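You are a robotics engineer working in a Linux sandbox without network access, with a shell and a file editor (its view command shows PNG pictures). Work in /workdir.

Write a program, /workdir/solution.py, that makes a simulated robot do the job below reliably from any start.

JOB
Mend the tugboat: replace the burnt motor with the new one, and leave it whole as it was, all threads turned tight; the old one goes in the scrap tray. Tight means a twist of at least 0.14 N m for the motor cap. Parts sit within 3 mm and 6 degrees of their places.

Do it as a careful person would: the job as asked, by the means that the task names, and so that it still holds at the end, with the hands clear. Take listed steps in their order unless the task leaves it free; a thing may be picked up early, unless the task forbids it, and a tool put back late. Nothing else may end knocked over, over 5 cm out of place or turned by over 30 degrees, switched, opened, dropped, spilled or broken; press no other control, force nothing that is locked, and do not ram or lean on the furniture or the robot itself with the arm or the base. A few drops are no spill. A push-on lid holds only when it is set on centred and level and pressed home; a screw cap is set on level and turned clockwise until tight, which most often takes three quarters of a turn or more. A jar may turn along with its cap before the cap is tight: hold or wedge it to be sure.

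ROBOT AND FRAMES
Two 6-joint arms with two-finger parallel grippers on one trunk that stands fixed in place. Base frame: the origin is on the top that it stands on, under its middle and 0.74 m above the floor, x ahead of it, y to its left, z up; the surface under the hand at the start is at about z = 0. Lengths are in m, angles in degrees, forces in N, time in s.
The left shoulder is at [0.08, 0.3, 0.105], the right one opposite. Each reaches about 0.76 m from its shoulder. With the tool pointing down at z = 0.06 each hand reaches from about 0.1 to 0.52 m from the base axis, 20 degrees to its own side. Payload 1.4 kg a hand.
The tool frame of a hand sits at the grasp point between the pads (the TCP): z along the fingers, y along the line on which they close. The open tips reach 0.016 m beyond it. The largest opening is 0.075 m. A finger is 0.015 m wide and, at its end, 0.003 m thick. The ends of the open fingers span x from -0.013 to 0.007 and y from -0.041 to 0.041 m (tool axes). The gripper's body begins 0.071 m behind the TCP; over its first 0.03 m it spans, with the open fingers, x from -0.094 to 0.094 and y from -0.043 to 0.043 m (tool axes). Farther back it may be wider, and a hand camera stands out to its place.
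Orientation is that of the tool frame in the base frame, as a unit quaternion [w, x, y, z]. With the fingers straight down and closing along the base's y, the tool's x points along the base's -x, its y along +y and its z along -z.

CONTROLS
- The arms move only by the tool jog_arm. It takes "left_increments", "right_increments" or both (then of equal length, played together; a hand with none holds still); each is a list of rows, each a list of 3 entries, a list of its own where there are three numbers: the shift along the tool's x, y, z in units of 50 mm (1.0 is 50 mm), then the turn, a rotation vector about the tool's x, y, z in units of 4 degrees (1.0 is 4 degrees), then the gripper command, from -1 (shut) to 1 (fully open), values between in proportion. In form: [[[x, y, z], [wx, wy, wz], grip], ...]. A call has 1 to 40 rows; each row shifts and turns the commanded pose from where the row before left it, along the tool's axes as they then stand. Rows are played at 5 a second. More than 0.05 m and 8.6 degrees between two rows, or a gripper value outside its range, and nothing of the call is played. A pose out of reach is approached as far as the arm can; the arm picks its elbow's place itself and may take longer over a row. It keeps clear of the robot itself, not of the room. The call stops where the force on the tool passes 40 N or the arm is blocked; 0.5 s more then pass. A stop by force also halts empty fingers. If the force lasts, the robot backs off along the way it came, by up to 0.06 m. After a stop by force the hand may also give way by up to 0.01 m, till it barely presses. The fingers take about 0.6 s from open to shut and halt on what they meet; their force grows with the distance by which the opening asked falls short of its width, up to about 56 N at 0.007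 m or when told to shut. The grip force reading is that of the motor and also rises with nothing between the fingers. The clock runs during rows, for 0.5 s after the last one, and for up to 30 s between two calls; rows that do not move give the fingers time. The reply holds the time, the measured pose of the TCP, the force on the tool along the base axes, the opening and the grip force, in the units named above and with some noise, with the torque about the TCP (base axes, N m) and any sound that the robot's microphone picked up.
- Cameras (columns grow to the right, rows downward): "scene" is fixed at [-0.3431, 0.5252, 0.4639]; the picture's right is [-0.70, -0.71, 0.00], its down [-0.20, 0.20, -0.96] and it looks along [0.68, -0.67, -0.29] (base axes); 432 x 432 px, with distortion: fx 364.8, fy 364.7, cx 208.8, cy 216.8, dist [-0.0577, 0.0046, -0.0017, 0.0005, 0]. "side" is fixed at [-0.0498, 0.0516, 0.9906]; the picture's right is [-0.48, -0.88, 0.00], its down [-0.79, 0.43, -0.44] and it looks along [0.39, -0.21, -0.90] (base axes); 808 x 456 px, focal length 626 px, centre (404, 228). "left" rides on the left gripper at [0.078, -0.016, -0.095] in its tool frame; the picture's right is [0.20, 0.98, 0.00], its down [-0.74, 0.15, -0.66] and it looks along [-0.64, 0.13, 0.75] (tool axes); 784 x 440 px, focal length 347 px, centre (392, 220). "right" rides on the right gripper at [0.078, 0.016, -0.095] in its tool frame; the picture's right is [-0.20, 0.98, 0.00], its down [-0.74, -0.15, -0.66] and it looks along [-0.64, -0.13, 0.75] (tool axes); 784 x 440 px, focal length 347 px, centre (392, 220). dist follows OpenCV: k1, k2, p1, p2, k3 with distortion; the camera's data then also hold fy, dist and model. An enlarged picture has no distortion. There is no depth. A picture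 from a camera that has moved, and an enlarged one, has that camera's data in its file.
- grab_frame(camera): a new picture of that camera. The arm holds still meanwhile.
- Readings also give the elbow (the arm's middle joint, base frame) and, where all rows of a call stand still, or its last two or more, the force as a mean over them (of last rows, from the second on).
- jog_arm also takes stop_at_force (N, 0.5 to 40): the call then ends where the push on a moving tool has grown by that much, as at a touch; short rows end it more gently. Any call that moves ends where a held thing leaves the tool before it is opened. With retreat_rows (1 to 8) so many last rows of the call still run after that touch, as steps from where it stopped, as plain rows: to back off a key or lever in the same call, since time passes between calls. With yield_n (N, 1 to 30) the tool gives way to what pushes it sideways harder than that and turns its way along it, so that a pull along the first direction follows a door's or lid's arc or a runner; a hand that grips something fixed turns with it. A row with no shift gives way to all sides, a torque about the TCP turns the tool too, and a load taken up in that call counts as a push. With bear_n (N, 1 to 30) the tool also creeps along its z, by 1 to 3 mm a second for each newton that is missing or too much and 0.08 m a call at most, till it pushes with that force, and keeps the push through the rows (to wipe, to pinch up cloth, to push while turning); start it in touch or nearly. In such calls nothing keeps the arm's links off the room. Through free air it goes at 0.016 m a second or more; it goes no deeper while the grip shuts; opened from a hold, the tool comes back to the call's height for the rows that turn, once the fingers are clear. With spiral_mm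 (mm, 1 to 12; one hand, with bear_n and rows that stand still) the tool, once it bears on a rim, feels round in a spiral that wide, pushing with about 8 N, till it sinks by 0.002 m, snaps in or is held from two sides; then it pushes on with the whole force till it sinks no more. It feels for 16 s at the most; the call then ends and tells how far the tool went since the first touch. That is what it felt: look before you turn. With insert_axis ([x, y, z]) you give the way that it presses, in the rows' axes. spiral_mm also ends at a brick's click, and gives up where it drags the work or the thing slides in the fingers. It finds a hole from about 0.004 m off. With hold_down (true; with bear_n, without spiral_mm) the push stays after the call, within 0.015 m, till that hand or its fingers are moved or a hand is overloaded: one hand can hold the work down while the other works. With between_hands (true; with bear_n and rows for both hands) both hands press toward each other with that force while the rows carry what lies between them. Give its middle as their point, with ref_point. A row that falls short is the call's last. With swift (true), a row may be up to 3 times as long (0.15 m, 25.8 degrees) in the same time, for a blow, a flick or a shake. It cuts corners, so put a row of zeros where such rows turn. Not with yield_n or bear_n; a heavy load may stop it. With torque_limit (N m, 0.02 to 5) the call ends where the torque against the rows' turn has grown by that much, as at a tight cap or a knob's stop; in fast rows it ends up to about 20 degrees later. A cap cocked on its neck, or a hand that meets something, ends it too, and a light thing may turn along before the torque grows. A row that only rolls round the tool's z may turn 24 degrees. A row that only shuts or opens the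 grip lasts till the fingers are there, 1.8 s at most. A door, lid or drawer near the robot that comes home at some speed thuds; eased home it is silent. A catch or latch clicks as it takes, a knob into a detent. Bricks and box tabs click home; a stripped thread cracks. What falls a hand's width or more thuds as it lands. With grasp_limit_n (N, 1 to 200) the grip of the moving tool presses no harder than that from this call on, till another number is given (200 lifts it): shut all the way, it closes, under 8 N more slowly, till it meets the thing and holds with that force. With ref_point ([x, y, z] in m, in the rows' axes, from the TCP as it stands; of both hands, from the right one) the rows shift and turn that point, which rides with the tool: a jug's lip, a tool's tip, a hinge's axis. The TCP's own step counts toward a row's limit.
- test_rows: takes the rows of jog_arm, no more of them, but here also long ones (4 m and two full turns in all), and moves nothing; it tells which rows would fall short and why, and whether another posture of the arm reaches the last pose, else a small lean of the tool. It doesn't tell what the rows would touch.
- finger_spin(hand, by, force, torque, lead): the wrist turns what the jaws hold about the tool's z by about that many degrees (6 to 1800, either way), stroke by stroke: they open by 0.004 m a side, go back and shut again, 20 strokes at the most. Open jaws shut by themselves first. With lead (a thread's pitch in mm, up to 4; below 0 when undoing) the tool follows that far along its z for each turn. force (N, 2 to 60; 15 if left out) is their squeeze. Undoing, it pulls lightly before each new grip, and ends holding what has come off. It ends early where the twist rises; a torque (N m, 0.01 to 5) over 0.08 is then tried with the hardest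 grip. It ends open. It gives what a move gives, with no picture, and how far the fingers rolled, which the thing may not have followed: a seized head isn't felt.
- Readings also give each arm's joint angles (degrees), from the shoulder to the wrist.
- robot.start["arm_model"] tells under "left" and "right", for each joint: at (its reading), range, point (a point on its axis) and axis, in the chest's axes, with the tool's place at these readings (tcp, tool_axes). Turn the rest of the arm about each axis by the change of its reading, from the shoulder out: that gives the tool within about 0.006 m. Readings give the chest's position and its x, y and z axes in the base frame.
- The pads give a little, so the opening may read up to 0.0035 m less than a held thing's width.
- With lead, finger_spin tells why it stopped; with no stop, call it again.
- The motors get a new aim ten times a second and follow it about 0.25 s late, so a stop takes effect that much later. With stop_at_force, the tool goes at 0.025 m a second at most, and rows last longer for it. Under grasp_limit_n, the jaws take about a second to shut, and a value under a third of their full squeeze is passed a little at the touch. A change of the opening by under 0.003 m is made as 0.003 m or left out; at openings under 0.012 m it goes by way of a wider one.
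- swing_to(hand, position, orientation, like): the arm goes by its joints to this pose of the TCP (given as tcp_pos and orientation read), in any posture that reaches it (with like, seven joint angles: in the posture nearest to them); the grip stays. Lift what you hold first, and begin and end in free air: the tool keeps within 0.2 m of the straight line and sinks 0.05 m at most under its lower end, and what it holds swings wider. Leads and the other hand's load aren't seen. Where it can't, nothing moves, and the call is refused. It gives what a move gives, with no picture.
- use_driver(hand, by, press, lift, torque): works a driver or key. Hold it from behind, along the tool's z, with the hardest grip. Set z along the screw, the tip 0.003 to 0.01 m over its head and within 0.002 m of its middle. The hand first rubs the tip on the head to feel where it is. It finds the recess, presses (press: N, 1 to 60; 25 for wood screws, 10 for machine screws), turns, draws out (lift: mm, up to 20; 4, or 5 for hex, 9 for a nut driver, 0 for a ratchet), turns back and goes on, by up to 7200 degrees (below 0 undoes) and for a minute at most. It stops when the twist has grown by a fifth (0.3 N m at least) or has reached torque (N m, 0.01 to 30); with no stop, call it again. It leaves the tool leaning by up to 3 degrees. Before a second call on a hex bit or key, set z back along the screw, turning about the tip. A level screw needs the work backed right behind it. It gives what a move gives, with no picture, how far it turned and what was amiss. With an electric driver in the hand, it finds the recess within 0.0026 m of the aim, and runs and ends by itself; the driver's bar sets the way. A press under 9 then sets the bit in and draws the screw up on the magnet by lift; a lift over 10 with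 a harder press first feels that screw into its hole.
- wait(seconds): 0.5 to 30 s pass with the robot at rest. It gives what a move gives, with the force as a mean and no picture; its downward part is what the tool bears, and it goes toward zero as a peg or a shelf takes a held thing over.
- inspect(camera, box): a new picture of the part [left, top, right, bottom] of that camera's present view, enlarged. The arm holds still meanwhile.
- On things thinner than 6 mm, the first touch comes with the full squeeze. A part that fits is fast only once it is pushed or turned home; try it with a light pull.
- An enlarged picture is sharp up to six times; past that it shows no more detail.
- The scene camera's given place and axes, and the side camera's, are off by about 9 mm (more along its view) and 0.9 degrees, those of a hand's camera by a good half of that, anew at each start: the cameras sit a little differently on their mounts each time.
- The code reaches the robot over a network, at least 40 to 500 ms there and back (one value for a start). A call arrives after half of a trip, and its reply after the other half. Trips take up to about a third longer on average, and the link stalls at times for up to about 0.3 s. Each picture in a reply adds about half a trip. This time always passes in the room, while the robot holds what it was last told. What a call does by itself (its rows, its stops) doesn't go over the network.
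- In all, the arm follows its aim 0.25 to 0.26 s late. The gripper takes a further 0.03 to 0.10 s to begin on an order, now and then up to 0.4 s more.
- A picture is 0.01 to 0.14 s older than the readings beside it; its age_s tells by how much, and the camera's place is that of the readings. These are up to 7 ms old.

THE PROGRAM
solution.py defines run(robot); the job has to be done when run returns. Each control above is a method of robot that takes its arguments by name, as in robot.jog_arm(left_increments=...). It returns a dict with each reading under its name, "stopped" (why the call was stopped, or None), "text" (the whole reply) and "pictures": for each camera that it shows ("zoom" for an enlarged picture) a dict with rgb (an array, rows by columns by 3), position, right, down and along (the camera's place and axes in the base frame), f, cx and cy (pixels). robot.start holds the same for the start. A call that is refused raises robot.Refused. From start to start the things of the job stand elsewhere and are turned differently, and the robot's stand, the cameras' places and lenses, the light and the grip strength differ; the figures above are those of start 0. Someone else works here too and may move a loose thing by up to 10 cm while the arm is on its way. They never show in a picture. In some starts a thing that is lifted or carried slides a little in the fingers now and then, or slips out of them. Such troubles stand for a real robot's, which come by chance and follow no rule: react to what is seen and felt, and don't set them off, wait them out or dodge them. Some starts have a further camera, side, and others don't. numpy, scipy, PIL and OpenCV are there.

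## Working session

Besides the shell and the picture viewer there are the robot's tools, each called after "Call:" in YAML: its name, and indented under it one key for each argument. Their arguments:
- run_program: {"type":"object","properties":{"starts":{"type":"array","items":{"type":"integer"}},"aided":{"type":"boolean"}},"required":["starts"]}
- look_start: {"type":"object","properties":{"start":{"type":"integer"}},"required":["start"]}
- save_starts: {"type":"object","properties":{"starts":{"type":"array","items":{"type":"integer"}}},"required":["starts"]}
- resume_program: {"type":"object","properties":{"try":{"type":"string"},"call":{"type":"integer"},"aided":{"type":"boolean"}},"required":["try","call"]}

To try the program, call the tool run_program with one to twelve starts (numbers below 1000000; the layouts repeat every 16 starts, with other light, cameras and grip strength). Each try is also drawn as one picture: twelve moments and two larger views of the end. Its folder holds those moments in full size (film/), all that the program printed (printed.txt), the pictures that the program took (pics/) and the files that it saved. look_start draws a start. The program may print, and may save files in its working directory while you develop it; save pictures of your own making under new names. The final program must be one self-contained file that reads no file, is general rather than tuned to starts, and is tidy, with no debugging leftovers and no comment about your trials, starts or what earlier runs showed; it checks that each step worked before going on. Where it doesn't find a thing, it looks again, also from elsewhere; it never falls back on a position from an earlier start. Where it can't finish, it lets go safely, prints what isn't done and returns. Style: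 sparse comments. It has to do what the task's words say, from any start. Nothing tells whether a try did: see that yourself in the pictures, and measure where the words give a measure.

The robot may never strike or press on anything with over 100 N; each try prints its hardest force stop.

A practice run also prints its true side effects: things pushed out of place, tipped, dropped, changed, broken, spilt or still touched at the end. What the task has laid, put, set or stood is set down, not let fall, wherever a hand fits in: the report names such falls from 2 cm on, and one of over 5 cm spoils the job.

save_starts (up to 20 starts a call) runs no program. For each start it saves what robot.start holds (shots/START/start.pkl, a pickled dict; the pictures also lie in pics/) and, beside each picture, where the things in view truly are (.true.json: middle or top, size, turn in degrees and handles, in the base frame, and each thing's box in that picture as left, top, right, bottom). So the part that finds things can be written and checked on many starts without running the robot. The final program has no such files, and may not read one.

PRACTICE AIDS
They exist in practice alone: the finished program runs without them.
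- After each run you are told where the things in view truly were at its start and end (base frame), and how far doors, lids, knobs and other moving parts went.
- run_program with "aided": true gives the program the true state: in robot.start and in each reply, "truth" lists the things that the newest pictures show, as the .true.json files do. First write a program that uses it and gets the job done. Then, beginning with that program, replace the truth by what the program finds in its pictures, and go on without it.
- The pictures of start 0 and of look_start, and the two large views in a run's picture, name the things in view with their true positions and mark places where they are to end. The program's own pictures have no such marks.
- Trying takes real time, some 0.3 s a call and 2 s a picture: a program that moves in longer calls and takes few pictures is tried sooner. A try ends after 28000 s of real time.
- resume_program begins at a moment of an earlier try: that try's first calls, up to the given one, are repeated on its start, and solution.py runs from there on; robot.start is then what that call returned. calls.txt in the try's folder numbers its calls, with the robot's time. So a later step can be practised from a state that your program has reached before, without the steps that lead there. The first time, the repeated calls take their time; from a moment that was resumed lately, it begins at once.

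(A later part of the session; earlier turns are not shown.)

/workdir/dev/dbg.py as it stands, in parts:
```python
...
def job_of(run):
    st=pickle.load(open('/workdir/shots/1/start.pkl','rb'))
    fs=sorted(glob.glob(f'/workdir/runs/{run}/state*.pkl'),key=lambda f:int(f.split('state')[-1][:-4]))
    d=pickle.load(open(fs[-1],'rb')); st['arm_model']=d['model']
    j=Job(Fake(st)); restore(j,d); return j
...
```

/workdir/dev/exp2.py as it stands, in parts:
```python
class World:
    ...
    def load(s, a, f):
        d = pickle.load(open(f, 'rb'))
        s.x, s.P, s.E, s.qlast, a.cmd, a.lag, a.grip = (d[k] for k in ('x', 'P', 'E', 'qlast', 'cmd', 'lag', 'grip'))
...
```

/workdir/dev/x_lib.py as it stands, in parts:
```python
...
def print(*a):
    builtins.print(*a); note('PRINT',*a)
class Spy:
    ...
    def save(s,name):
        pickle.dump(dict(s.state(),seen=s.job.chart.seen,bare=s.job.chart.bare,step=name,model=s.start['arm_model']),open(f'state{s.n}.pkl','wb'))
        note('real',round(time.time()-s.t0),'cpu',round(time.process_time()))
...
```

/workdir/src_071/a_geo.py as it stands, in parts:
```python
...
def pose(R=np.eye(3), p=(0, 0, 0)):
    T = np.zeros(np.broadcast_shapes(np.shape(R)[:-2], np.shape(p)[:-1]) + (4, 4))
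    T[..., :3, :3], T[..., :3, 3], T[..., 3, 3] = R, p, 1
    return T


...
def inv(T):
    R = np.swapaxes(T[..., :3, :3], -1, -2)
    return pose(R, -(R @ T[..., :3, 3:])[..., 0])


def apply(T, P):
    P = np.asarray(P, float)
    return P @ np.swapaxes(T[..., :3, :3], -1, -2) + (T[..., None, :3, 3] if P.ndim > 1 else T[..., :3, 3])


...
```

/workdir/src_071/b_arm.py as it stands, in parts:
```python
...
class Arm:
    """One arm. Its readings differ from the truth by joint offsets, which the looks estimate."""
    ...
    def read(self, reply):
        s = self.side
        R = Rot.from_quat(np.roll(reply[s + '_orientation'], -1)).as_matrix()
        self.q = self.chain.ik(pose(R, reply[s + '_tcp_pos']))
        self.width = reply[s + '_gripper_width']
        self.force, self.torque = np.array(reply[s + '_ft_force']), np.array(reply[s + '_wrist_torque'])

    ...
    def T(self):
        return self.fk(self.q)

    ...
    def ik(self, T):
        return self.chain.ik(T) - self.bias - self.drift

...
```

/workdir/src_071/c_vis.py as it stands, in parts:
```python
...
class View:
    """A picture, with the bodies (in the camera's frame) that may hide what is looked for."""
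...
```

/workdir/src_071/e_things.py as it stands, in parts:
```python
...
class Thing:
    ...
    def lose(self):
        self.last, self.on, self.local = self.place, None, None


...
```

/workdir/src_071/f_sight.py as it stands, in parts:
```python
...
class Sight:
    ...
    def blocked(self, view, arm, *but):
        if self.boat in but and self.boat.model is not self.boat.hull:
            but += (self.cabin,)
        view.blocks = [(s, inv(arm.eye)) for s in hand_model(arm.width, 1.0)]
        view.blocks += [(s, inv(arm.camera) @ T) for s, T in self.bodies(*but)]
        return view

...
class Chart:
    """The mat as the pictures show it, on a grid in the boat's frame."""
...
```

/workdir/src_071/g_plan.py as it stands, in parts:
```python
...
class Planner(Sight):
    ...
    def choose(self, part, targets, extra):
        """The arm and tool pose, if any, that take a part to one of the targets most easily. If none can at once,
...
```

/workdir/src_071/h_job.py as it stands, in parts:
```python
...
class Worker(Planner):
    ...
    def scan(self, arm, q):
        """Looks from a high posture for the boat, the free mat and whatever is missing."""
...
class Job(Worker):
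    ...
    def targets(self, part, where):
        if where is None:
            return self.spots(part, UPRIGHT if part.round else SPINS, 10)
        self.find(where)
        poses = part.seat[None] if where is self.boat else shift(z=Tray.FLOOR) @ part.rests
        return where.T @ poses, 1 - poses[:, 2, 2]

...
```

Call:
run_program:
  starts: [220,221,222,223,224,225,226,227,228,229,230,231]

```text
start 220: the program ran to its end; ended at 674 s after 399 calls; force stops 0; side effects: none; picture: runs/072_start220/film.png
truly, at the start (base frame, m): new motor middle [0.215, 0.01, 0.018], turned 7.0 degrees; boat cabin middle [0.397, 0.09, 0.08], turned -90.0 degrees; scrap tray top [0.327, -0.095, 0.004], turned -90.0 degrees; motor stand middle [0.277, 0.25, 0.006], turned -90.0 degrees; drive link middle [0.424, 0.482, 0.017], turned -90.0 degrees; push pin middle [0.457, 0.481, 0.017], turned -90.0 degrees; drive motor middle [0.344, 0.48, 0.008], turned -94.0 degrees; drive cover middle [0.267, 0.44, 0.006], turned -87.0 degrees; scrap tray middle [0.327, -0.095, 0.011], turned -90.0 degrees; link stand middle [0.437, 0.508, 0.009], turned -90.0 degrees; drive link middle [0.424, 0.536, 0.017], turned -90.0 degrees; push pin middle [0.457, 0.535, 0.017], turned -90.0 degrees; drive cover middle [0.267, 0.53, 0.006], turned -94.0 degrees; leaflet middle [0.596, 0.045, 0.133], turned -95.0 degrees; leaflet middle [0.631, 0.68, 0.133], turned -90.0 degrees
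truly, at the end (base frame, m): new motor middle [0.397, 0.09, 0.063], turned -34.0 degrees; motor cap middle [0.397, 0.09, 0.071], turned 8.0 degrees; boat cabin middle [0.397, 0.09, 0.08], turned -90.0 degrees; burnt motor middle [0.332, -0.095, 0.022], turned -149.0 degrees; scrap tray top [0.327, -0.095, 0.004], turned -90.0 degrees; motor stand middle [0.277, 0.25, 0.006], turned -90.0 degrees; drive cover middle [0.267, 0.44, 0.006], turned -87.0 degrees; drive motor middle [0.344, 0.48, 0.008], turned -94.0 degrees; drive cover middle [0.267, 0.53, 0.006], turned -94.0 degrees; scrap tray middle [0.327, -0.095, 0.011], turned -90.0 degrees; link stand middle [0.437, 0.508, 0.009], turned -90.0 degrees; drive link middle [0.424, 0.536, 0.017], turned -90.0 degrees
The tugboat is mended.

start 221: the program ran to its end; ended at 762 s after 397 calls; force stops 0; side effects: none; picture: runs/072_start221/film.png
truly, at the start (base frame, m): new motor middle [0.301, 0.113, 0.012], turned 92.0 degrees; boat cabin middle [0.397, 0.09, 0.08], turned -90.0 degrees; scrap tray top [0.327, -0.095, 0.004], turned -90.0 degrees; motor stand middle [0.277, 0.25, 0.006], turned -90.0 degrees; drive link middle [0.424, 0.482, 0.017], turned -90.0 degrees; push pin middle [0.457, 0.481, 0.017], turned -90.0 degrees; drive motor middle [0.344, 0.48, 0.008], turned -94.0 degrees; drive cover middle [0.267, 0.44, 0.006], turned -87.0 degrees; leaflet middle [0.607, 0.167, 0.133], turned -94.0 degrees; scrap tray middle [0.327, -0.095, 0.011], turned -90.0 degrees; link stand middle [0.437, 0.508, 0.009], turned -90.0 degrees; drive link middle [0.424, 0.536, 0.017], turned -90.0 degrees; push pin middle [0.457, 0.535, 0.017], turned -90.0 degrees; drive motor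 middle [0.344, 0.54, 0.008], turned -84.0 degrees; drive cover middle [0.267, 0.53, 0.006], turned -94.0 degrees; leaflet middle [0.631, 0.68, 0.133], turned -90.0 degrees
truly, at the end (base frame, m): new motor middle [0.397, 0.09, 0.063], turned -138.0 degrees; motor cap middle [0.397, 0.09, 0.071], turned -53.0 degrees; boat cabin middle [0.397, 0.09, 0.08], turned -90.0 degrees; burnt motor middle [0.33, -0.1, 0.022], turned -135.0 degrees; scrap tray top [0.327, -0.095, 0.004], turned -90.0 degrees; motor stand middle [0.277, 0.25, 0.006], turned -90.0 degrees; drive cover middle [0.267, 0.44, 0.006], turned -87.0 degrees; drive motor middle [0.344, 0.48, 0.008], turned -94.0 degrees; scrap tray middle [0.327, -0.095, 0.011], turned -90.0 degrees; drive cover middle [0.267, 0.53, 0.006], turned -94.0 degrees; drive link middle [0.424, 0.482, 0.017], turned -90.0 degrees; drive motor middle [0.344, 0.54, 0.008], turned -84.0 degrees; push pin middle [0.457, 0.481, 0.017], turned -90.0 degrees; link stand middle [0.437, 0.508, 0.009], turned -90.0 degrees; leaflet middle [0.607, 0.167, 0.133], turned -94.0 degrees
The tugboat is mended.

start 222: the program ran to its end; ended at 726 s after 421 calls; force stops 0; side effects: none; picture: runs/072_start222/film.png
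truly, at the start (base frame, m): new motor middle [0.211, -0.148, 0.012], turned 101.0 degrees; boat cabin middle [0.297, -0.11, 0.08], turned -90.0 degrees; scrap tray top [0.227, -0.295, 0.004], turned -90.0 degrees; push pin middle [0.357, 0.281, 0.017], turned -90.0 degrees; push pin middle [0.357, 0.335, 0.017], turned -90.0 degrees; drive link middle [0.324, 0.282, 0.017], turned -90.0 degrees; link stand middle [0.337, 0.308, 0.009], turned -90.0 degrees; drive link middle [0.324, 0.336, 0.017], turned -90.0 degrees; drive motor middle [0.244, 0.28, 0.008], turned -94.0 degrees; drive motor middle [0.244, 0.34, 0.008], turned -84.0 degrees; leaflet middle [0.511, -0.12, 0.133], turned -88.0 degrees; scrap tray middle [0.227, -0.295, 0.011], turned -90.0 degrees; leaflet middle [0.531, 0.48, 0.133], turned -90.0 degrees; drive cover middle [0.167, 0.33, 0.006], turned -94.0 degrees; drive cover middle [0.167, 0.24, 0.006], turned -87.0 degrees; motor stand middle [0.177, 0.05, 0.006], turned -90.0 degrees
truly, at the end (base frame, m): new motor middle [0.297, -0.11, 0.063], turned -121.0 degrees; motor cap middle [0.297, -0.11, 0.071], turned -40.0 degrees; boat cabin middle [0.297, -0.11, 0.08], turned -90.0 degrees; scrap tray top [0.228, -0.296, 0.004], turned -90.0 degrees; drive motor middle [0.244, 0.28, 0.008], turned -94.0 degrees; scrap tray middle [0.228, -0.296, 0.011], turned -90.0 degrees; drive motor middle [0.244, 0.34, 0.008], turned -84.0 degrees; drive cover middle [0.167, 0.33, 0.006], turned -94.0 degrees; drive cover middle [0.167, 0.24, 0.006], turned -87.0 degrees; drive link middle [0.324, 0.282, 0.017], turned -90.0 degrees; drive link middle [0.324, 0.336, 0.017], turned -90.0 degrees; push pin middle [0.357, 0.281, 0.017], turned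 -90.0 degrees; link stand middle [0.337, 0.308, 0.009], turned -90.0 degrees; motor stand middle [0.177, 0.05, 0.006], turned -90.0 degrees; leaflet middle [0.513, -0.121, 0.133], turned -88.0 degrees; leaflet middle [0.531, 0.48, 0.133], turned -90.0 degrees
Trying again: the cap is not where it was.
The tugboat is mended.

start 223: the program ran to its end; ended at 919 s after 466 calls; force stops 0; side effects: none; picture: runs/072_start223/film.png
truly, at the start (base frame, m): new motor middle [0.281, 0.055, 0.018], turned -50.0 degrees; boat cabin middle [0.397, 0.09, 0.08], turned -90.0 degrees; scrap tray top [0.327, -0.095, 0.004], turned -90.0 degrees; motor stand middle [0.277, 0.25, 0.006], turned -90.0 degrees; drive link middle [0.424, 0.482, 0.017], turned -90.0 degrees; push pin middle [0.457, 0.481, 0.017], turned -90.0 degrees; drive motor middle [0.344, 0.48, 0.008], turned -94.0 degrees; drive cover middle [0.267, 0.44, 0.006], turned -87.0 degrees; scrap tray middle [0.327, -0.095, 0.011], turned -90.0 degrees; link stand middle [0.437, 0.508, 0.009], turned -90.0 degrees; drive link middle [0.424, 0.536, 0.017], turned -90.0 degrees; push pin middle [0.457, 0.535, 0.017], turned -90.0 degrees; leaflet middle [0.615, -0.048, 0.133], turned -91.0 degrees; leaflet middle [0.631, 0.68, 0.133], turned -90.0 degrees
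truly, at the end (base frame, m): new motor middle [0.397, 0.09, 0.063], turned -36.0 degrees; motor cap middle [0.397, 0.09, 0.071], turned -54.0 degrees; boat cabin middle [0.397, 0.09, 0.08], turned -90.0 degrees; burnt motor middle [0.333, -0.095, 0.022], turned -118.0 degrees; scrap tray top [0.327, -0.095, 0.004], turned -90.0 degrees; motor stand middle [0.277, 0.25, 0.006], turned -90.0 degrees; drive cover middle [0.267, 0.44, 0.006], turned -87.0 degrees; scrap tray middle [0.327, -0.095, 0.011], turned -90.0 degrees
Trying again: something is in the way.
The tugboat is mended.

start 224: the program ran to its end; ended at 693 s after 393 calls; force stops 0; side effects: none; picture: runs/072_start224/film.png
truly, at the start (base frame, m): new motor middle [0.337, 0.005, 0.012], turned -49.0 degrees; boat cabin middle [0.297, -0.16, 0.08], turned -90.0 degrees; scrap tray top [0.227, -0.345, 0.004], turned -90.0 degrees; push pin middle [0.357, 0.285, 0.017], turned -90.0 degrees; push pin middle [0.357, 0.231, 0.017], turned -90.0 degrees; drive link middle [0.324, 0.286, 0.017], turned -90.0 degrees; link stand middle [0.337, 0.258, 0.009], turned -90.0 degrees; drive link middle [0.324, 0.232, 0.017], turned -90.0 degrees; leaflet middle [0.507, -0.14, 0.133], turned -86.0 degrees; leaflet middle [0.531, 0.43, 0.133], turned -90.0 degrees; drive motor middle [0.244, 0.29, 0.008], turned -84.0 degrees; scrap tray middle [0.227, -0.345, 0.011], turned -90.0 degrees; drive cover middle [0.167, 0.28, 0.006], turned -94.0 degrees; drive cover middle [0.167, 0.19, 0.006], turned -87.0 degrees; motor stand middle [0.177, 0.0, 0.006], turned -90.0 degrees
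truly, at the end (base frame, m): new motor middle [0.297, -0.16, 0.063], turned -11.0 degrees; motor cap middle [0.297, -0.16, 0.071], turned -21.0 degrees; boat cabin middle [0.297, -0.16, 0.08], turned -90.0 degrees; burnt motor middle [0.23, -0.344, 0.022], turned -90.0 degrees; scrap tray top [0.227, -0.345, 0.004], turned -90.0 degrees; drive motor middle [0.244, 0.29, 0.008], turned -84.0 degrees; drive cover middle [0.167, 0.28, 0.006], turned -94.0 degrees; scrap tray middle [0.227, -0.345, 0.011], turned -90.0 degrees; drive motor middle [0.244, 0.23, 0.008], turned -94.0 degrees; drive link middle [0.324, 0.286, 0.017], turned -90.0 degrees; drive link middle [0.324, 0.232, 0.017], turned -90.0 degrees; drive cover middle [0.167, 0.19, 0.006], turned -87.0 degrees; push pin middle [0.357, 0.285, 0.017], turned -90.0 degrees; link stand middle [0.337, 0.258, 0.009], turned -90.0 degrees; push pin middle [0.357, 0.231, 0.017], turned -90.0 degrees; leaflet middle [0.507, -0.14, 0.133], turned -86.0 degrees
Trying again: the new motor is not where it was.
The tugboat is mended.

start 225: the program ran to its end; ended at 766 s after 488 calls; force stops 0; side effects: none; picture: runs/072_start225/film.png
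truly, at the start (base frame, m): new motor middle [0.138, -0.001, 0.012], turned -52.0 degrees; boat cabin middle [0.297, -0.11, 0.08], turned -90.0 degrees; scrap tray top [0.194, -0.107, 0.004], turned 93.0 degrees; push pin middle [0.357, 0.281, 0.017], turned -90.0 degrees; push pin middle [0.357, 0.335, 0.017], turned -90.0 degrees; drive link middle [0.324, 0.282, 0.017], turned -90.0 degrees; link stand middle [0.337, 0.308, 0.009], turned -90.0 degrees; drive link middle [0.324, 0.336, 0.017], turned -90.0 degrees; drive motor middle [0.244, 0.28, 0.008], turned -94.0 degrees; drive motor middle [0.244, 0.34, 0.008], turned -84.0 degrees; leaflet middle [0.531, 0.48, 0.133], turned -90.0 degrees; drive cover middle [0.167, 0.33, 0.006], turned -94.0 degrees; drive cover middle [0.167, 0.24, 0.006], turned -87.0 degrees; scrap tray middle [0.194, -0.107, 0.011], turned 93.0 degrees; leaflet middle [0.516, -0.015, 0.133], turned -92.0 degrees; motor stand middle [0.177, 0.05, 0.006], turned -90.0 degrees
truly, at the end (base frame, m): new motor middle [0.297, -0.11, 0.063], turned 48.0 degrees; motor cap middle [0.297, -0.11, 0.071], turned -23.0 degrees; boat cabin middle [0.297, -0.11, 0.08], turned -90.0 degrees; burnt motor middle [0.194, -0.101, 0.022], turned -11.0 degrees; scrap tray top [0.194, -0.107, 0.004], turned 93.0 degrees; drive motor middle [0.244, 0.28, 0.008], turned -94.0 degrees; drive motor middle [0.244, 0.34, 0.008], turned -84.0 degrees; drive cover middle [0.167, 0.33, 0.006], turned -94.0 degrees; drive cover middle [0.167, 0.24, 0.006], turned -87.0 degrees; drive link middle [0.324, 0.282, 0.017], turned -90.0 degrees; drive link middle [0.324, 0.336, 0.017], turned -90.0 degrees; push pin middle [0.357, 0.281, 0.017], turned -90.0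 degrees; link stand middle [0.337, 0.308, 0.009], turned -90.0 degrees; push pin middle [0.357, 0.335, 0.017], turned -90.0 degrees; scrap tray middle [0.194, -0.107, 0.011], turned 93.0 degrees; motor stand middle [0.177, 0.05, 0.006], turned -90.0 degrees
The tugboat is mended.

start 226: the program ran to its end; ended at 658 s after 405 calls; force stops 0; side effects: none; picture: runs/072_start226/film.png
truly, at the start (base frame, m): new motor middle [0.073, 0.104, 0.018], turned 86.0 degrees; boat cabin middle [0.217, 0.132, 0.08], turned -45.0 degrees; scrap tray top [0.298, -0.048, 0.004], turned -45.0 degrees; leaflet middle [0.395, 0.237, 0.133], turned -57.0 degrees; scrap tray middle [0.298, -0.048, 0.011], turned -45.0 degrees
truly, at the end (base frame, m): new motor middle [0.217, 0.132, 0.063], turned 141.0 degrees; motor cap middle [0.217, 0.132, 0.071], turned -24.0 degrees; boat cabin middle [0.217, 0.132, 0.08], turned -45.0 degrees; burnt motor middle [0.298, -0.051, 0.022], turned -91.0 degrees; scrap tray top [0.298, -0.048, 0.004], turned -45.0 degrees; leaflet middle [0.395, 0.237, 0.133], turned -57.0 degrees; motor stand middle [0.019, 0.161, 0.006], turned -45.0 degrees; scrap tray middle [0.298, -0.048, 0.011], turned -45.0 degrees; drive link middle [-0.041, 0.428, 0.017], turned -45.0 degrees; link stand middle [-0.05, 0.456, 0.009], turned -45.0 degrees; drive motor middle [-0.096, 0.371, 0.008], turned -49.0 degrees; drive link middle [-0.079, 0.467, 0.017], turned -45.0 degrees; drive cover middle [-0.123, 0.287, 0.006], turned -42.0 degrees; drive motor middle [-0.138, 0.413, 0.008], turned -39.0 degrees
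The tugboat is mended.

start 227: the program ran to its end; ended at 965 s after 529 calls; force stops 0; side effects: none; picture: runs/072_start227/film.png
truly, at the start (base frame, m): new motor middle [0.328, 0.027, 0.018], turned -168.0 degrees; boat cabin middle [0.397, 0.09, 0.08], turned -90.0 degrees; scrap tray top [0.327, -0.095, 0.004], turned -90.0 degrees; motor stand middle [0.277, 0.25, 0.006], turned -90.0 degrees; drive link middle [0.424, 0.482, 0.017], turned -90.0 degrees; push pin middle [0.457, 0.481, 0.017], turned -90.0 degrees; drive motor middle [0.344, 0.48, 0.008], turned -94.0 degrees; drive cover middle [0.267, 0.44, 0.006], turned -87.0 degrees; scrap tray middle [0.327, -0.095, 0.011], turned -90.0 degrees; link stand middle [0.437, 0.508, 0.009], turned -90.0 degrees; drive link middle [0.424, 0.536, 0.017], turned -90.0 degrees; push pin middle [0.457, 0.535, 0.017], turned -90.0 degrees; leaflet middle [0.599, 0.0, 0.133], turned -92.0 degrees; leaflet middle [0.631, 0.68, 0.133], turned -90.0 degrees
truly, at the end (base frame, m): new motor middle [0.397, 0.09, 0.063], turned -167.0 degrees; boat cabin middle [0.397, 0.09, 0.08], turned -90.0 degrees; burnt motor middle [0.334, -0.09, 0.022], turned 180.0 degrees; scrap tray top [0.327, -0.095, 0.004], turned -90.0 degrees; motor stand middle [0.277, 0.25, 0.006], turned -90.0 degrees; drive cover middle [0.267, 0.44, 0.006], turned -87.0 degrees; drive motor middle [0.344, 0.48, 0.008], turned -94.0 degrees; scrap tray middle [0.327, -0.095, 0.011], turned -90.0 degrees; drive link middle [0.424, 0.482, 0.017], turned -90.0 degrees; link stand middle [0.437, 0.508, 0.009], turned -90.0 degrees
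Trying again: the burnt motor slipped out of the fingers.
Trying again: the burnt motor is not where it was.
Trying again: the cabin is not where it was.
Trying again: no grasp was found for the cabin.
Trying again: no grasp was found for the cabin.
Trying again: no grasp was found for the cabin.
Trying again: no grasp was found for the cabin.
Trying again: no grasp was found for the cabin.
Trying again: no grasp was found for the cabin.
Trying again: no grasp was found for the cabin.
Trying again: no grasp was found for the cabin.
Trying again: no grasp was found for the cabin.
Trying again: no grasp was found for the cabin.
Trying again: no grasp was found for the cabin.
Trying again: no grasp was found for the cabin.
Trying again: no grasp was found for the cabin.
The tugboat is mended.

start 228: the program ran to its end; ended at 842 s after 433 calls; force stops 0; side effects: none; picture: runs/072_start228/film.png
truly, at the start (base frame, m): new motor middle [0.169, 0.207, 0.018], turned 82.0 degrees; boat cabin middle [0.397, -0.01, 0.08], turned -90.0 degrees; scrap tray top [0.327, -0.195, 0.004], turned -90.0 degrees; drive link middle [0.424, 0.382, 0.017], turned -90.0 degrees; push pin middle [0.457, 0.381, 0.017], turned -90.0 degrees; drive motor middle [0.344, 0.38, 0.008], turned -94.0 degrees; link stand middle [0.437, 0.408, 0.009], turned -90.0 degrees; scrap tray middle [0.327, -0.195, 0.011], turned -90.0 degrees; drive cover middle [0.267, 0.34, 0.006], turned -87.0 degrees; drive link middle [0.424, 0.436, 0.017], turned -90.0 degrees; push pin middle [0.457, 0.435, 0.017], turned -90.0 degrees; drive motor middle [0.344, 0.44, 0.008], turned -84.0 degrees; motor stand middle [0.277, 0.15, 0.006], turned -90.0 degrees; drive cover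 middle [0.267, 0.43, 0.006], turned -94.0 degrees; leaflet middle [0.611, 0.058, 0.133], turned -88.0 degrees; leaflet middle [0.631, 0.58, 0.133], turned -90.0 degrees
truly, at the end (base frame, m): new motor middle [0.397, -0.01, 0.063], turned 170.0 degrees; boat cabin middle [0.397, -0.01, 0.08], turned -90.0 degrees; burnt motor middle [0.331, -0.196, 0.022], turned -120.0 degrees; scrap tray top [0.327, -0.195, 0.004], turned -90.0 degrees; drive cover middle [0.267, 0.34, 0.006], turned -87.0 degrees; drive cover middle [0.267, 0.43, 0.006], turned -94.0 degrees; scrap tray middle [0.327, -0.195, 0.011], turned -90.0 degrees; drive motor middle [0.344, 0.38, 0.008], turned -94.0 degrees; motor stand middle [0.277, 0.15, 0.006], turned -90.0 degrees; drive motor middle [0.344, 0.44, 0.008], turned -84.0 degrees; drive link middle [0.424, 0.382, 0.017], turned -90.0 degrees; drive link middle [0.424, 0.436, 0.017], turned -90.0 degrees; push pin middle [0.457, 0.381, 0.017], turned -90.0 degrees; link stand middle [0.437, 0.408, 0.009], turned -90.0 degrees; push pin middle [0.457, 0.435, 0.017], turned -90.0 degrees
Trying again: the cabin is not where it was.
The tugboat is mended.

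start 229: the program ran to its end; ended at 731 s after 420 calls; force stops 0; side effects: none; picture: runs/072_start229/film.png
truly, at the start (base frame, m): new motor middle [0.116, 0.103, 0.018], turned 30.0 degrees; boat cabin middle [0.347, 0.04, 0.08], turned -90.0 degrees; scrap tray top [0.277, -0.145, 0.004], turned -90.0 degrees; push pin middle [0.407, 0.431, 0.017], turned -90.0 degrees; drive link middle [0.374, 0.432, 0.017], turned -90.0 degrees; link stand middle [0.387, 0.458, 0.009], turned -90.0 degrees; drive motor middle [0.294, 0.43, 0.008], turned -94.0 degrees; push pin middle [0.407, 0.485, 0.017], turned -90.0 degrees; leaflet middle [0.536, 0.119, 0.133], turned -81.0 degrees; drive link middle [0.374, 0.486, 0.017], turned -90.0 degrees; scrap tray middle [0.277, -0.145, 0.011], turned -90.0 degrees; motor stand middle [0.227, 0.2, 0.006], turned -90.0 degrees; drive cover middle [0.217, 0.39, 0.006], turned -87.0 degrees; drive motor middle [0.294, 0.49, 0.008], turned -84.0 degrees; drive cover middle [0.217, 0.48, 0.006], turned -94.0 degrees; leaflet middle [0.581, 0.63, 0.133], turned -90.0 degrees
truly, at the end (base frame, m): new motor middle [0.347, 0.04, 0.063], turned 77.0 degrees; motor cap middle [0.347, 0.04, 0.071], turned -25.0 degrees; boat cabin middle [0.347, 0.04, 0.08], turned -90.0 degrees; burnt motor middle [0.282, -0.144, 0.022], turned -149.0 degrees; scrap tray top [0.28, -0.143, 0.004], turned -90.0 degrees; drive cover middle [0.217, 0.39, 0.006], turned -87.0 degrees; motor stand middle [0.227, 0.2, 0.006], turned -90.0 degrees; drive motor middle [0.294, 0.43, 0.008], turned -94.0 degrees; scrap tray middle [0.28, -0.143, 0.011], turned -90.0 degrees; drive cover middle [0.217, 0.48, 0.006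], turned -94.0 degrees; drive link middle [0.374, 0.432, 0.017], turned -90.0 degrees; link stand middle [0.387, 0.458, 0.009], turned -90.0 degrees; leaflet middle [0.536, 0.119, 0.133], turned -81.0 degrees
The tugboat is mended.

start 230: the program ran to its end; ended at 847 s after 431 calls; force stops 0; side effects: none; picture: runs/072_start230/film.png
truly, at the start (base frame, m): new motor middle [0.307, 0.181, 0.018], turned 24.0 degrees; boat cabin middle [0.297, -0.01, 0.08], turned -90.0 degrees; scrap tray top [0.227, -0.195, 0.004], turned -90.0 degrees; push pin middle [0.357, 0.381, 0.017], turned -90.0 degrees; drive link middle [0.324, 0.382, 0.017], turned -90.0 degrees; scrap tray middle [0.227, -0.195, 0.011], turned -90.0 degrees; link stand middle [0.337, 0.408, 0.009], turned -90.0 degrees; push pin middle [0.357, 0.435, 0.017], turned -90.0 degrees; drive link middle [0.324, 0.436, 0.017], turned -90.0 degrees; drive motor middle [0.244, 0.38, 0.008], turned -94.0 degrees; leaflet middle [0.482, -0.136, 0.133], turned -100.0 degrees; drive motor middle [0.244, 0.44, 0.008], turned -84.0 degrees; drive cover middle [0.167, 0.34, 0.006], turned -87.0 degrees; motor stand middle [0.177, 0.15, 0.006], turned -90.0 degrees; drive cover middle [0.167, 0.43, 0.006], turned -94.0 degrees; leaflet middle [0.531, 0.58, 0.133], turned -90.0 degrees
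truly, at the end (base frame, m): new motor middle [0.297, -0.01, 0.063], turned -51.0 degrees; motor cap middle [0.297, -0.01, 0.071], turned -51.0 degrees; boat cabin middle [0.297, -0.01, 0.08], turned -90.0 degrees; burnt motor middle [0.228, -0.197, 0.022], turned -135.0 degrees; scrap tray top [0.227, -0.195, 0.004], turned -90.0 degrees; drive cover middle [0.167, 0.34, 0.006], turned -87.0 degrees; drive motor middle [0.244, 0.38, 0.008], turned -94.0 degrees; scrap tray middle [0.227, -0.195, 0.011], turned -90.0 degrees; drive link middle [0.324, 0.382, 0.017], turned -90.0 degrees; drive cover middle [0.167, 0.43, 0.006], turned -94.0 degrees; push pin middle [0.357, 0.381, 0.017], turned -90.0 degrees; drive motor middle [0.244, 0.44, 0.008], turned -84.0 degrees; motor stand middle [0.177, 0.15, 0.006], turned -90.0 degrees; link stand middle [0.337, 0.408, 0.009], turned -90.0 degrees; leaflet middle [0.482, -0.136, 0.133], turned -100.0 degrees; leaflet middle [0.531, 0.58, 0.133], turned -90.0 degrees
The tugboat is mended.

start 231: the program ran to its end; ended at 825 s after 456 calls; force stops 0; side effects: none; picture: runs/072_start231/film.png
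truly, at the start (base frame, m): new motor middle [0.391, 0.028, 0.012], turned 91.0 degrees; boat cabin middle [0.297, 0.04, 0.08], turned -90.0 degrees; scrap tray top [0.227, -0.145, 0.004], turned -90.0 degrees; push pin middle [0.357, 0.431, 0.017], turned -90.0 degrees; drive link middle [0.324, 0.432, 0.017], turned -90.0 degrees; link stand middle [0.337, 0.458, 0.009], turned -90.0 degrees; push pin middle [0.357, 0.485, 0.017], turned -90.0 degrees; drive link middle [0.324, 0.486, 0.017], turned -90.0 degrees; drive motor middle [0.244, 0.43, 0.008], turned -94.0 degrees; scrap tray middle [0.227, -0.145, 0.011], turned -90.0 degrees; leaflet middle [0.508, 0.057, 0.133], turned -94.0 degrees; motor stand middle [0.177, 0.2, 0.006], turned -90.0 degrees; drive cover middle [0.167, 0.39, 0.006], turned -87.0 degrees; drive motor middle [0.244, 0.49, 0.008], turned -84.0 degrees; drive cover middle [0.167, 0.48, 0.006], turned -94.0 degrees; leaflet middle [0.531, 0.63, 0.133], turned -90.0 degrees
truly, at the end (base frame, m): new motor middle [0.297, 0.04, 0.063], turned 98.0 degrees; motor cap middle [0.297, 0.04, 0.071], turned -24.0 degrees; boat cabin middle [0.297, 0.04, 0.08], turned -90.0 degrees; burnt motor middle [0.234, -0.143, 0.022], turned -150.0 degrees; scrap tray top [0.228, -0.145, 0.004], turned -90.0 degrees; drive cover middle [0.167, 0.39, 0.006], turned -87.0 degrees; motor stand middle [0.177, 0.2, 0.006], turned -90.0 degrees; drive motor middle [0.244, 0.43, 0.008], turned -94.0 degrees; drive link middle [0.324, 0.432, 0.017], turned -90.0 degrees; scrap tray middle [0.228, -0.145, 0.011], turned -90.0 degrees; push pin middle [0.357, 0.431, 0.017], turned -90.0 degrees; drive cover middle [0.167, 0.48, 0.006], turned -94.0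 degrees; drive motor middle [0.244, 0.49, 0.008], turned -84.0 degrees; link stand middle [0.337, 0.458, 0.009], turned -90.0 degrees; drive link middle [0.324, 0.486, 0.017], turned -90.0 degrees; push pin middle [0.357, 0.485, 0.017], turned -90.0 degrees
The tugboat is mended.
```

```bash
cd /workdir; ls runs/072_start227/pics | grep -v json | grep -v zoom | tail -32 | tr '\n' ' '; python3 - <<'EOF'
from PIL import Image
import glob,os
fs=sorted((f for f in glob.glob('/workdir/runs/072_start227/pics/*.png') if 'zoom' not in f),key=lambda f:int(os.path.basename(f).split('_')[0]))
pick=[fs[i] for i in (-22,-20,-17,-13,-9)]
g=sorted((f for f in glob.glob('/workdir/runs/072_start222/pics/*.png') if 'zoom' not in f),key=lambda f:int(os.path.basename(f).split('_')[0]))
pick.append(g[-3]); print(pick)
o=Image.new('RGB',(1280,1080))
for k,f in enumerate(pick): o.paste(Image.open(f).resize((640,360)),(640*(k%2),360*(k//2)))
o.save('/tmp/a.png')
EOF
```

```text
504_left.png 508_left.png 512_left.png 516_left.png 520_left.png 525_left.png 529_left.png 534_left.png 536_left.png 538_left.png 540_left.png 542_left.png 544_left.png 547_left.png 550_left.png 551_left.png 553_left.png 554_left.png 556_left.png 557_left.png 559_left.png 560_left.png 562_left.png 563_left.png 565_left.png 566_left.png 568_left.png 569_left.png 571_left.png 572_left.png 580_left.png 581_left.png ['/workdir/runs/072_start227/pics/540_left.png', '/workdir/runs/072_start227/pics/544_left.png', '/workdir/runs/072_start227/pics/551_left.png', '/workdir/runs/072_start227/pics/557_left.png', '/workdir/runs/072_start227/pics/563_left.png', '/workdir/runs/072_start222/pics/455_right.png']
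```

View /tmp/a.png

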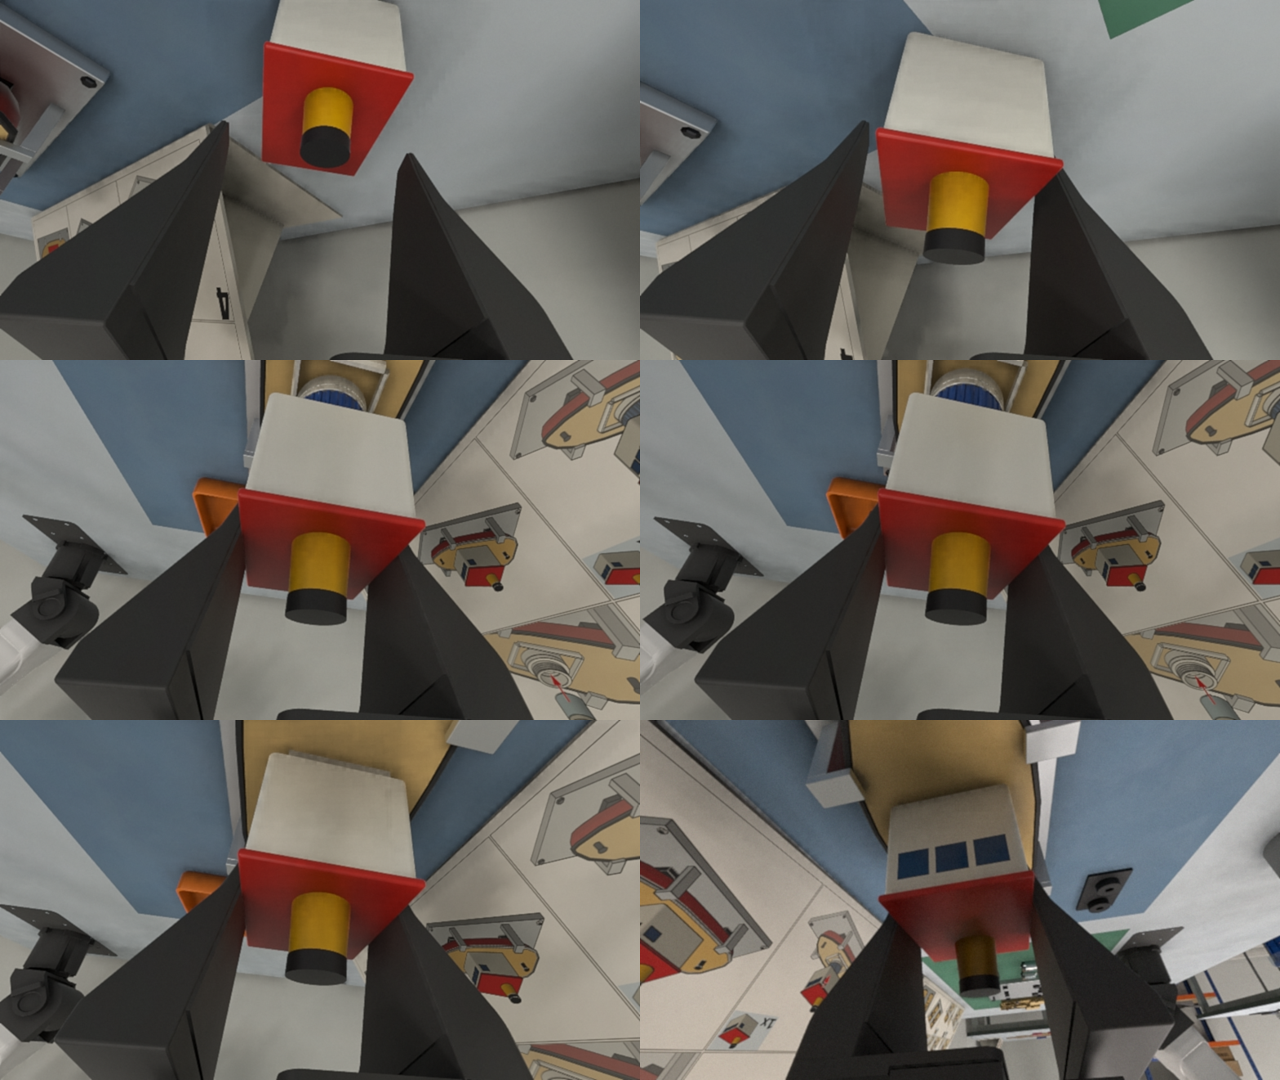

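```bash
cd /workdir; python3 - <<'EOF'
from PIL import Image,ImageDraw
import glob,os
fs=sorted((f for f in glob.glob('/workdir/runs/072_start227/pics/*.png') if 'zoom' not in f),key=lambda f:int(os.path.basename(f).split('_')[0]))
pick=[f for f in fs if 468<=int(os.path.basename(f).split('_')[0])<=530][-15:]
pick.append(sorted(glob.glob('/workdir/runs/072_start222/film/*'))[-3])
o=Image.new('RGB',(1280,720))
for k,f in enumerate(pick):
    im=Image.open(f).convert('RGB'); im=im.resize((320,180)) if k<15 else im.crop((100,150,420,330)); ImageDraw.Draw(im).text((3,3),os.path.basename(f),fill=(255,255,0)); o.paste(im,(320*(k%4),180*(k//4)))
o.save('/tmp/a.png')
EOF
cat runs/072_start227/pics/520_left.json
```

```text
{"position": [0.4569, 0.3359, 0.3981], "right": [-0.6518, -0.7501, -0.1117], "down": [-0.758, 0.6397, 0.1273], "along": [-0.024, 0.1675, -0.9855], "f": 347.1, "cx": 392.0, "cy": 220.0, "age_s": 0.022}
```

View /tmp/a.png

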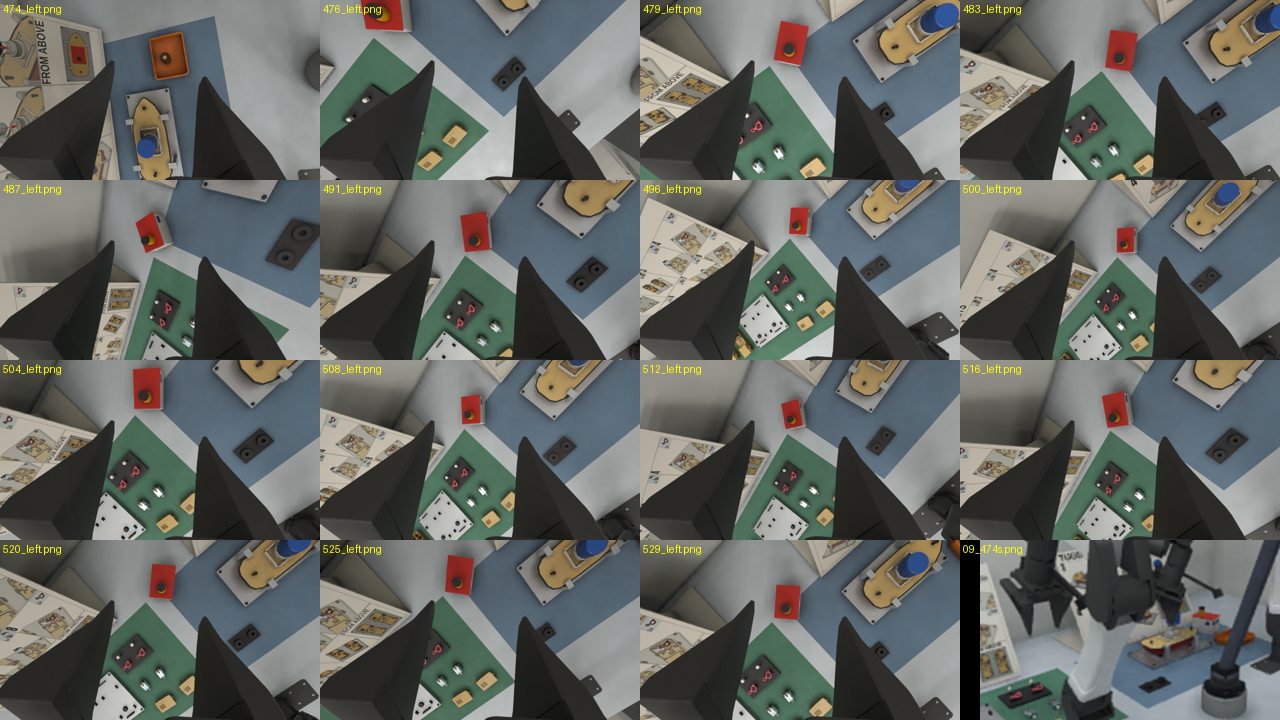

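```bash
cd /workdir; cat > /tmp/r.py <<'EOF'
exec(open('/workdir/dev/dbg.py').read()); QUIET=True
# rebuild the chart of 227 from its pictures, on the state of a logged run of the same layout
j=job_of('071_start211'); j.chart=Chart(); j.boat.model=j.boat.hull; j.cabin.lose(); arm=j.arms[1]
for n in (474,476,479,483,487,491):
    p=json.load(open(f'/workdir/runs/072_start227/pics/{n}_left.json')); img=np.float32(Image.open(f'/workdir/runs/072_start227/pics/{n}_left.png').convert('RGB'))
    if n==474: gain=np.float32(0.85/np.percentile(img,90,axis=(0,1)))
    C=pose(Rot.from_matrix(np.transpose([p[k] for k in('right','down','along')])).as_matrix(),p['position'])
    arm.q=arm.chain.ik(C@inv(Arm(j.robot,'left').eye)); arm.width=0.075
    view=View(img*gain,p['f'],np.array([p['cx'],p['cy']])-0.5)
    j.picture=lambda *a,**k: j.blocked(view,arm,*a[1:2]); j.go=lambda *a: None
    if n==474: j.doubt[12:18,12:18]+=np.diag(np.square(j.OFFSETS))*2
    j.scan(arm,None); s,T=j.fixtures[0]
    print(n,len(j.chart.views),'ends',s.v[:,0].min(),s.v[:,0].max(),'cabin',j.cabin.local is not None and (apply(inv(j.boat.T@T),j.cabin.place),bool(j.choose(j.cabin,*j.targets(j.cabin,j.boat)))))
EOF
python3 /tmp/r.py; sed -n '/def scan/,/def survey/p' src/h_job.py; python3 - <<'EOF'
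from PIL import Image
import glob,os,numpy as np
fs=sorted(glob.glob('/workdir/runs/072_start222/pics/*.png'),key=lambda f:int(os.path.basename(f).split('_')[0])); out=[]
for f in fs:
    a=np.float32(Image.open(f).convert('RGB').resize((98,55))); m=((a[...,0]>1.6*a[...,1])&(a[...,1]>1.8*a[...,2])&(a[...,0]>60)).mean()
    if m>0.08: out.append(f)
print(out[-3:]); Image.open(out[-1]).resize((588,330)).save('/tmp/a.png')
EOF
```

```text
474 1 ends -0.4 0.4 cabin False
476 2 ends -0.4 0.4 cabin False
479 2 ends -0.4 0.4 cabin (array([-0.23,  0.02,  0.04]), False)
483 2 ends -0.4 0.4 cabin (array([-0.23,  0.02,  0.04]), False)
487 2 ends -0.4 0.4 cabin (array([-0.23,  0.02,  0.04]), False)
491 3 ends -0.4 0.4 cabin (array([-0.23,  0.01,  0.04]), False)
    def scan(self, arm, q):
        """Looks from a high posture for the boat, the free mat and whatever is missing."""
        try:
            self.go(arm, q)
        except Mishap as mishap:
            return print(f'A look was left out: {mishap}.')
        view = self.picture(arm)
        if arm.glimpses:
            view = self.calibrate(arm, view)
        if arm.glimpses:
            return
        first = self.boat.local is None
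        if (self.search(arm, view, self.boat) if first else self.see(arm, self.boat, view=view)) and not arm.load:
            for part in (self.old, self.cap, self.cabin) * first:
                part.put(self.boat.T @ part.seat, self.boat)
            self.fixtures = []
            self.chart.add(self.blocked(view, arm), inv(arm.camera) @ self.boat.T)
            self.fixtures = self.chart.leaflets() + self.clutter
        for thing in self.things:
            if thing.local is None and arm.sightings and not self.search(arm, view, thing):
                if thing.last is not None and norm((thing.last - self.boat.place)[:2]) < 0.06:
                    self.search_seat(arm, thing)

    def survey(self):
['/workdir/runs/072_start222/pics/188_right.png', '/workdir/runs/072_start222/pics/189_zoom.png', '/workdir/runs/072_start222/pics/196_zoom.png']
```

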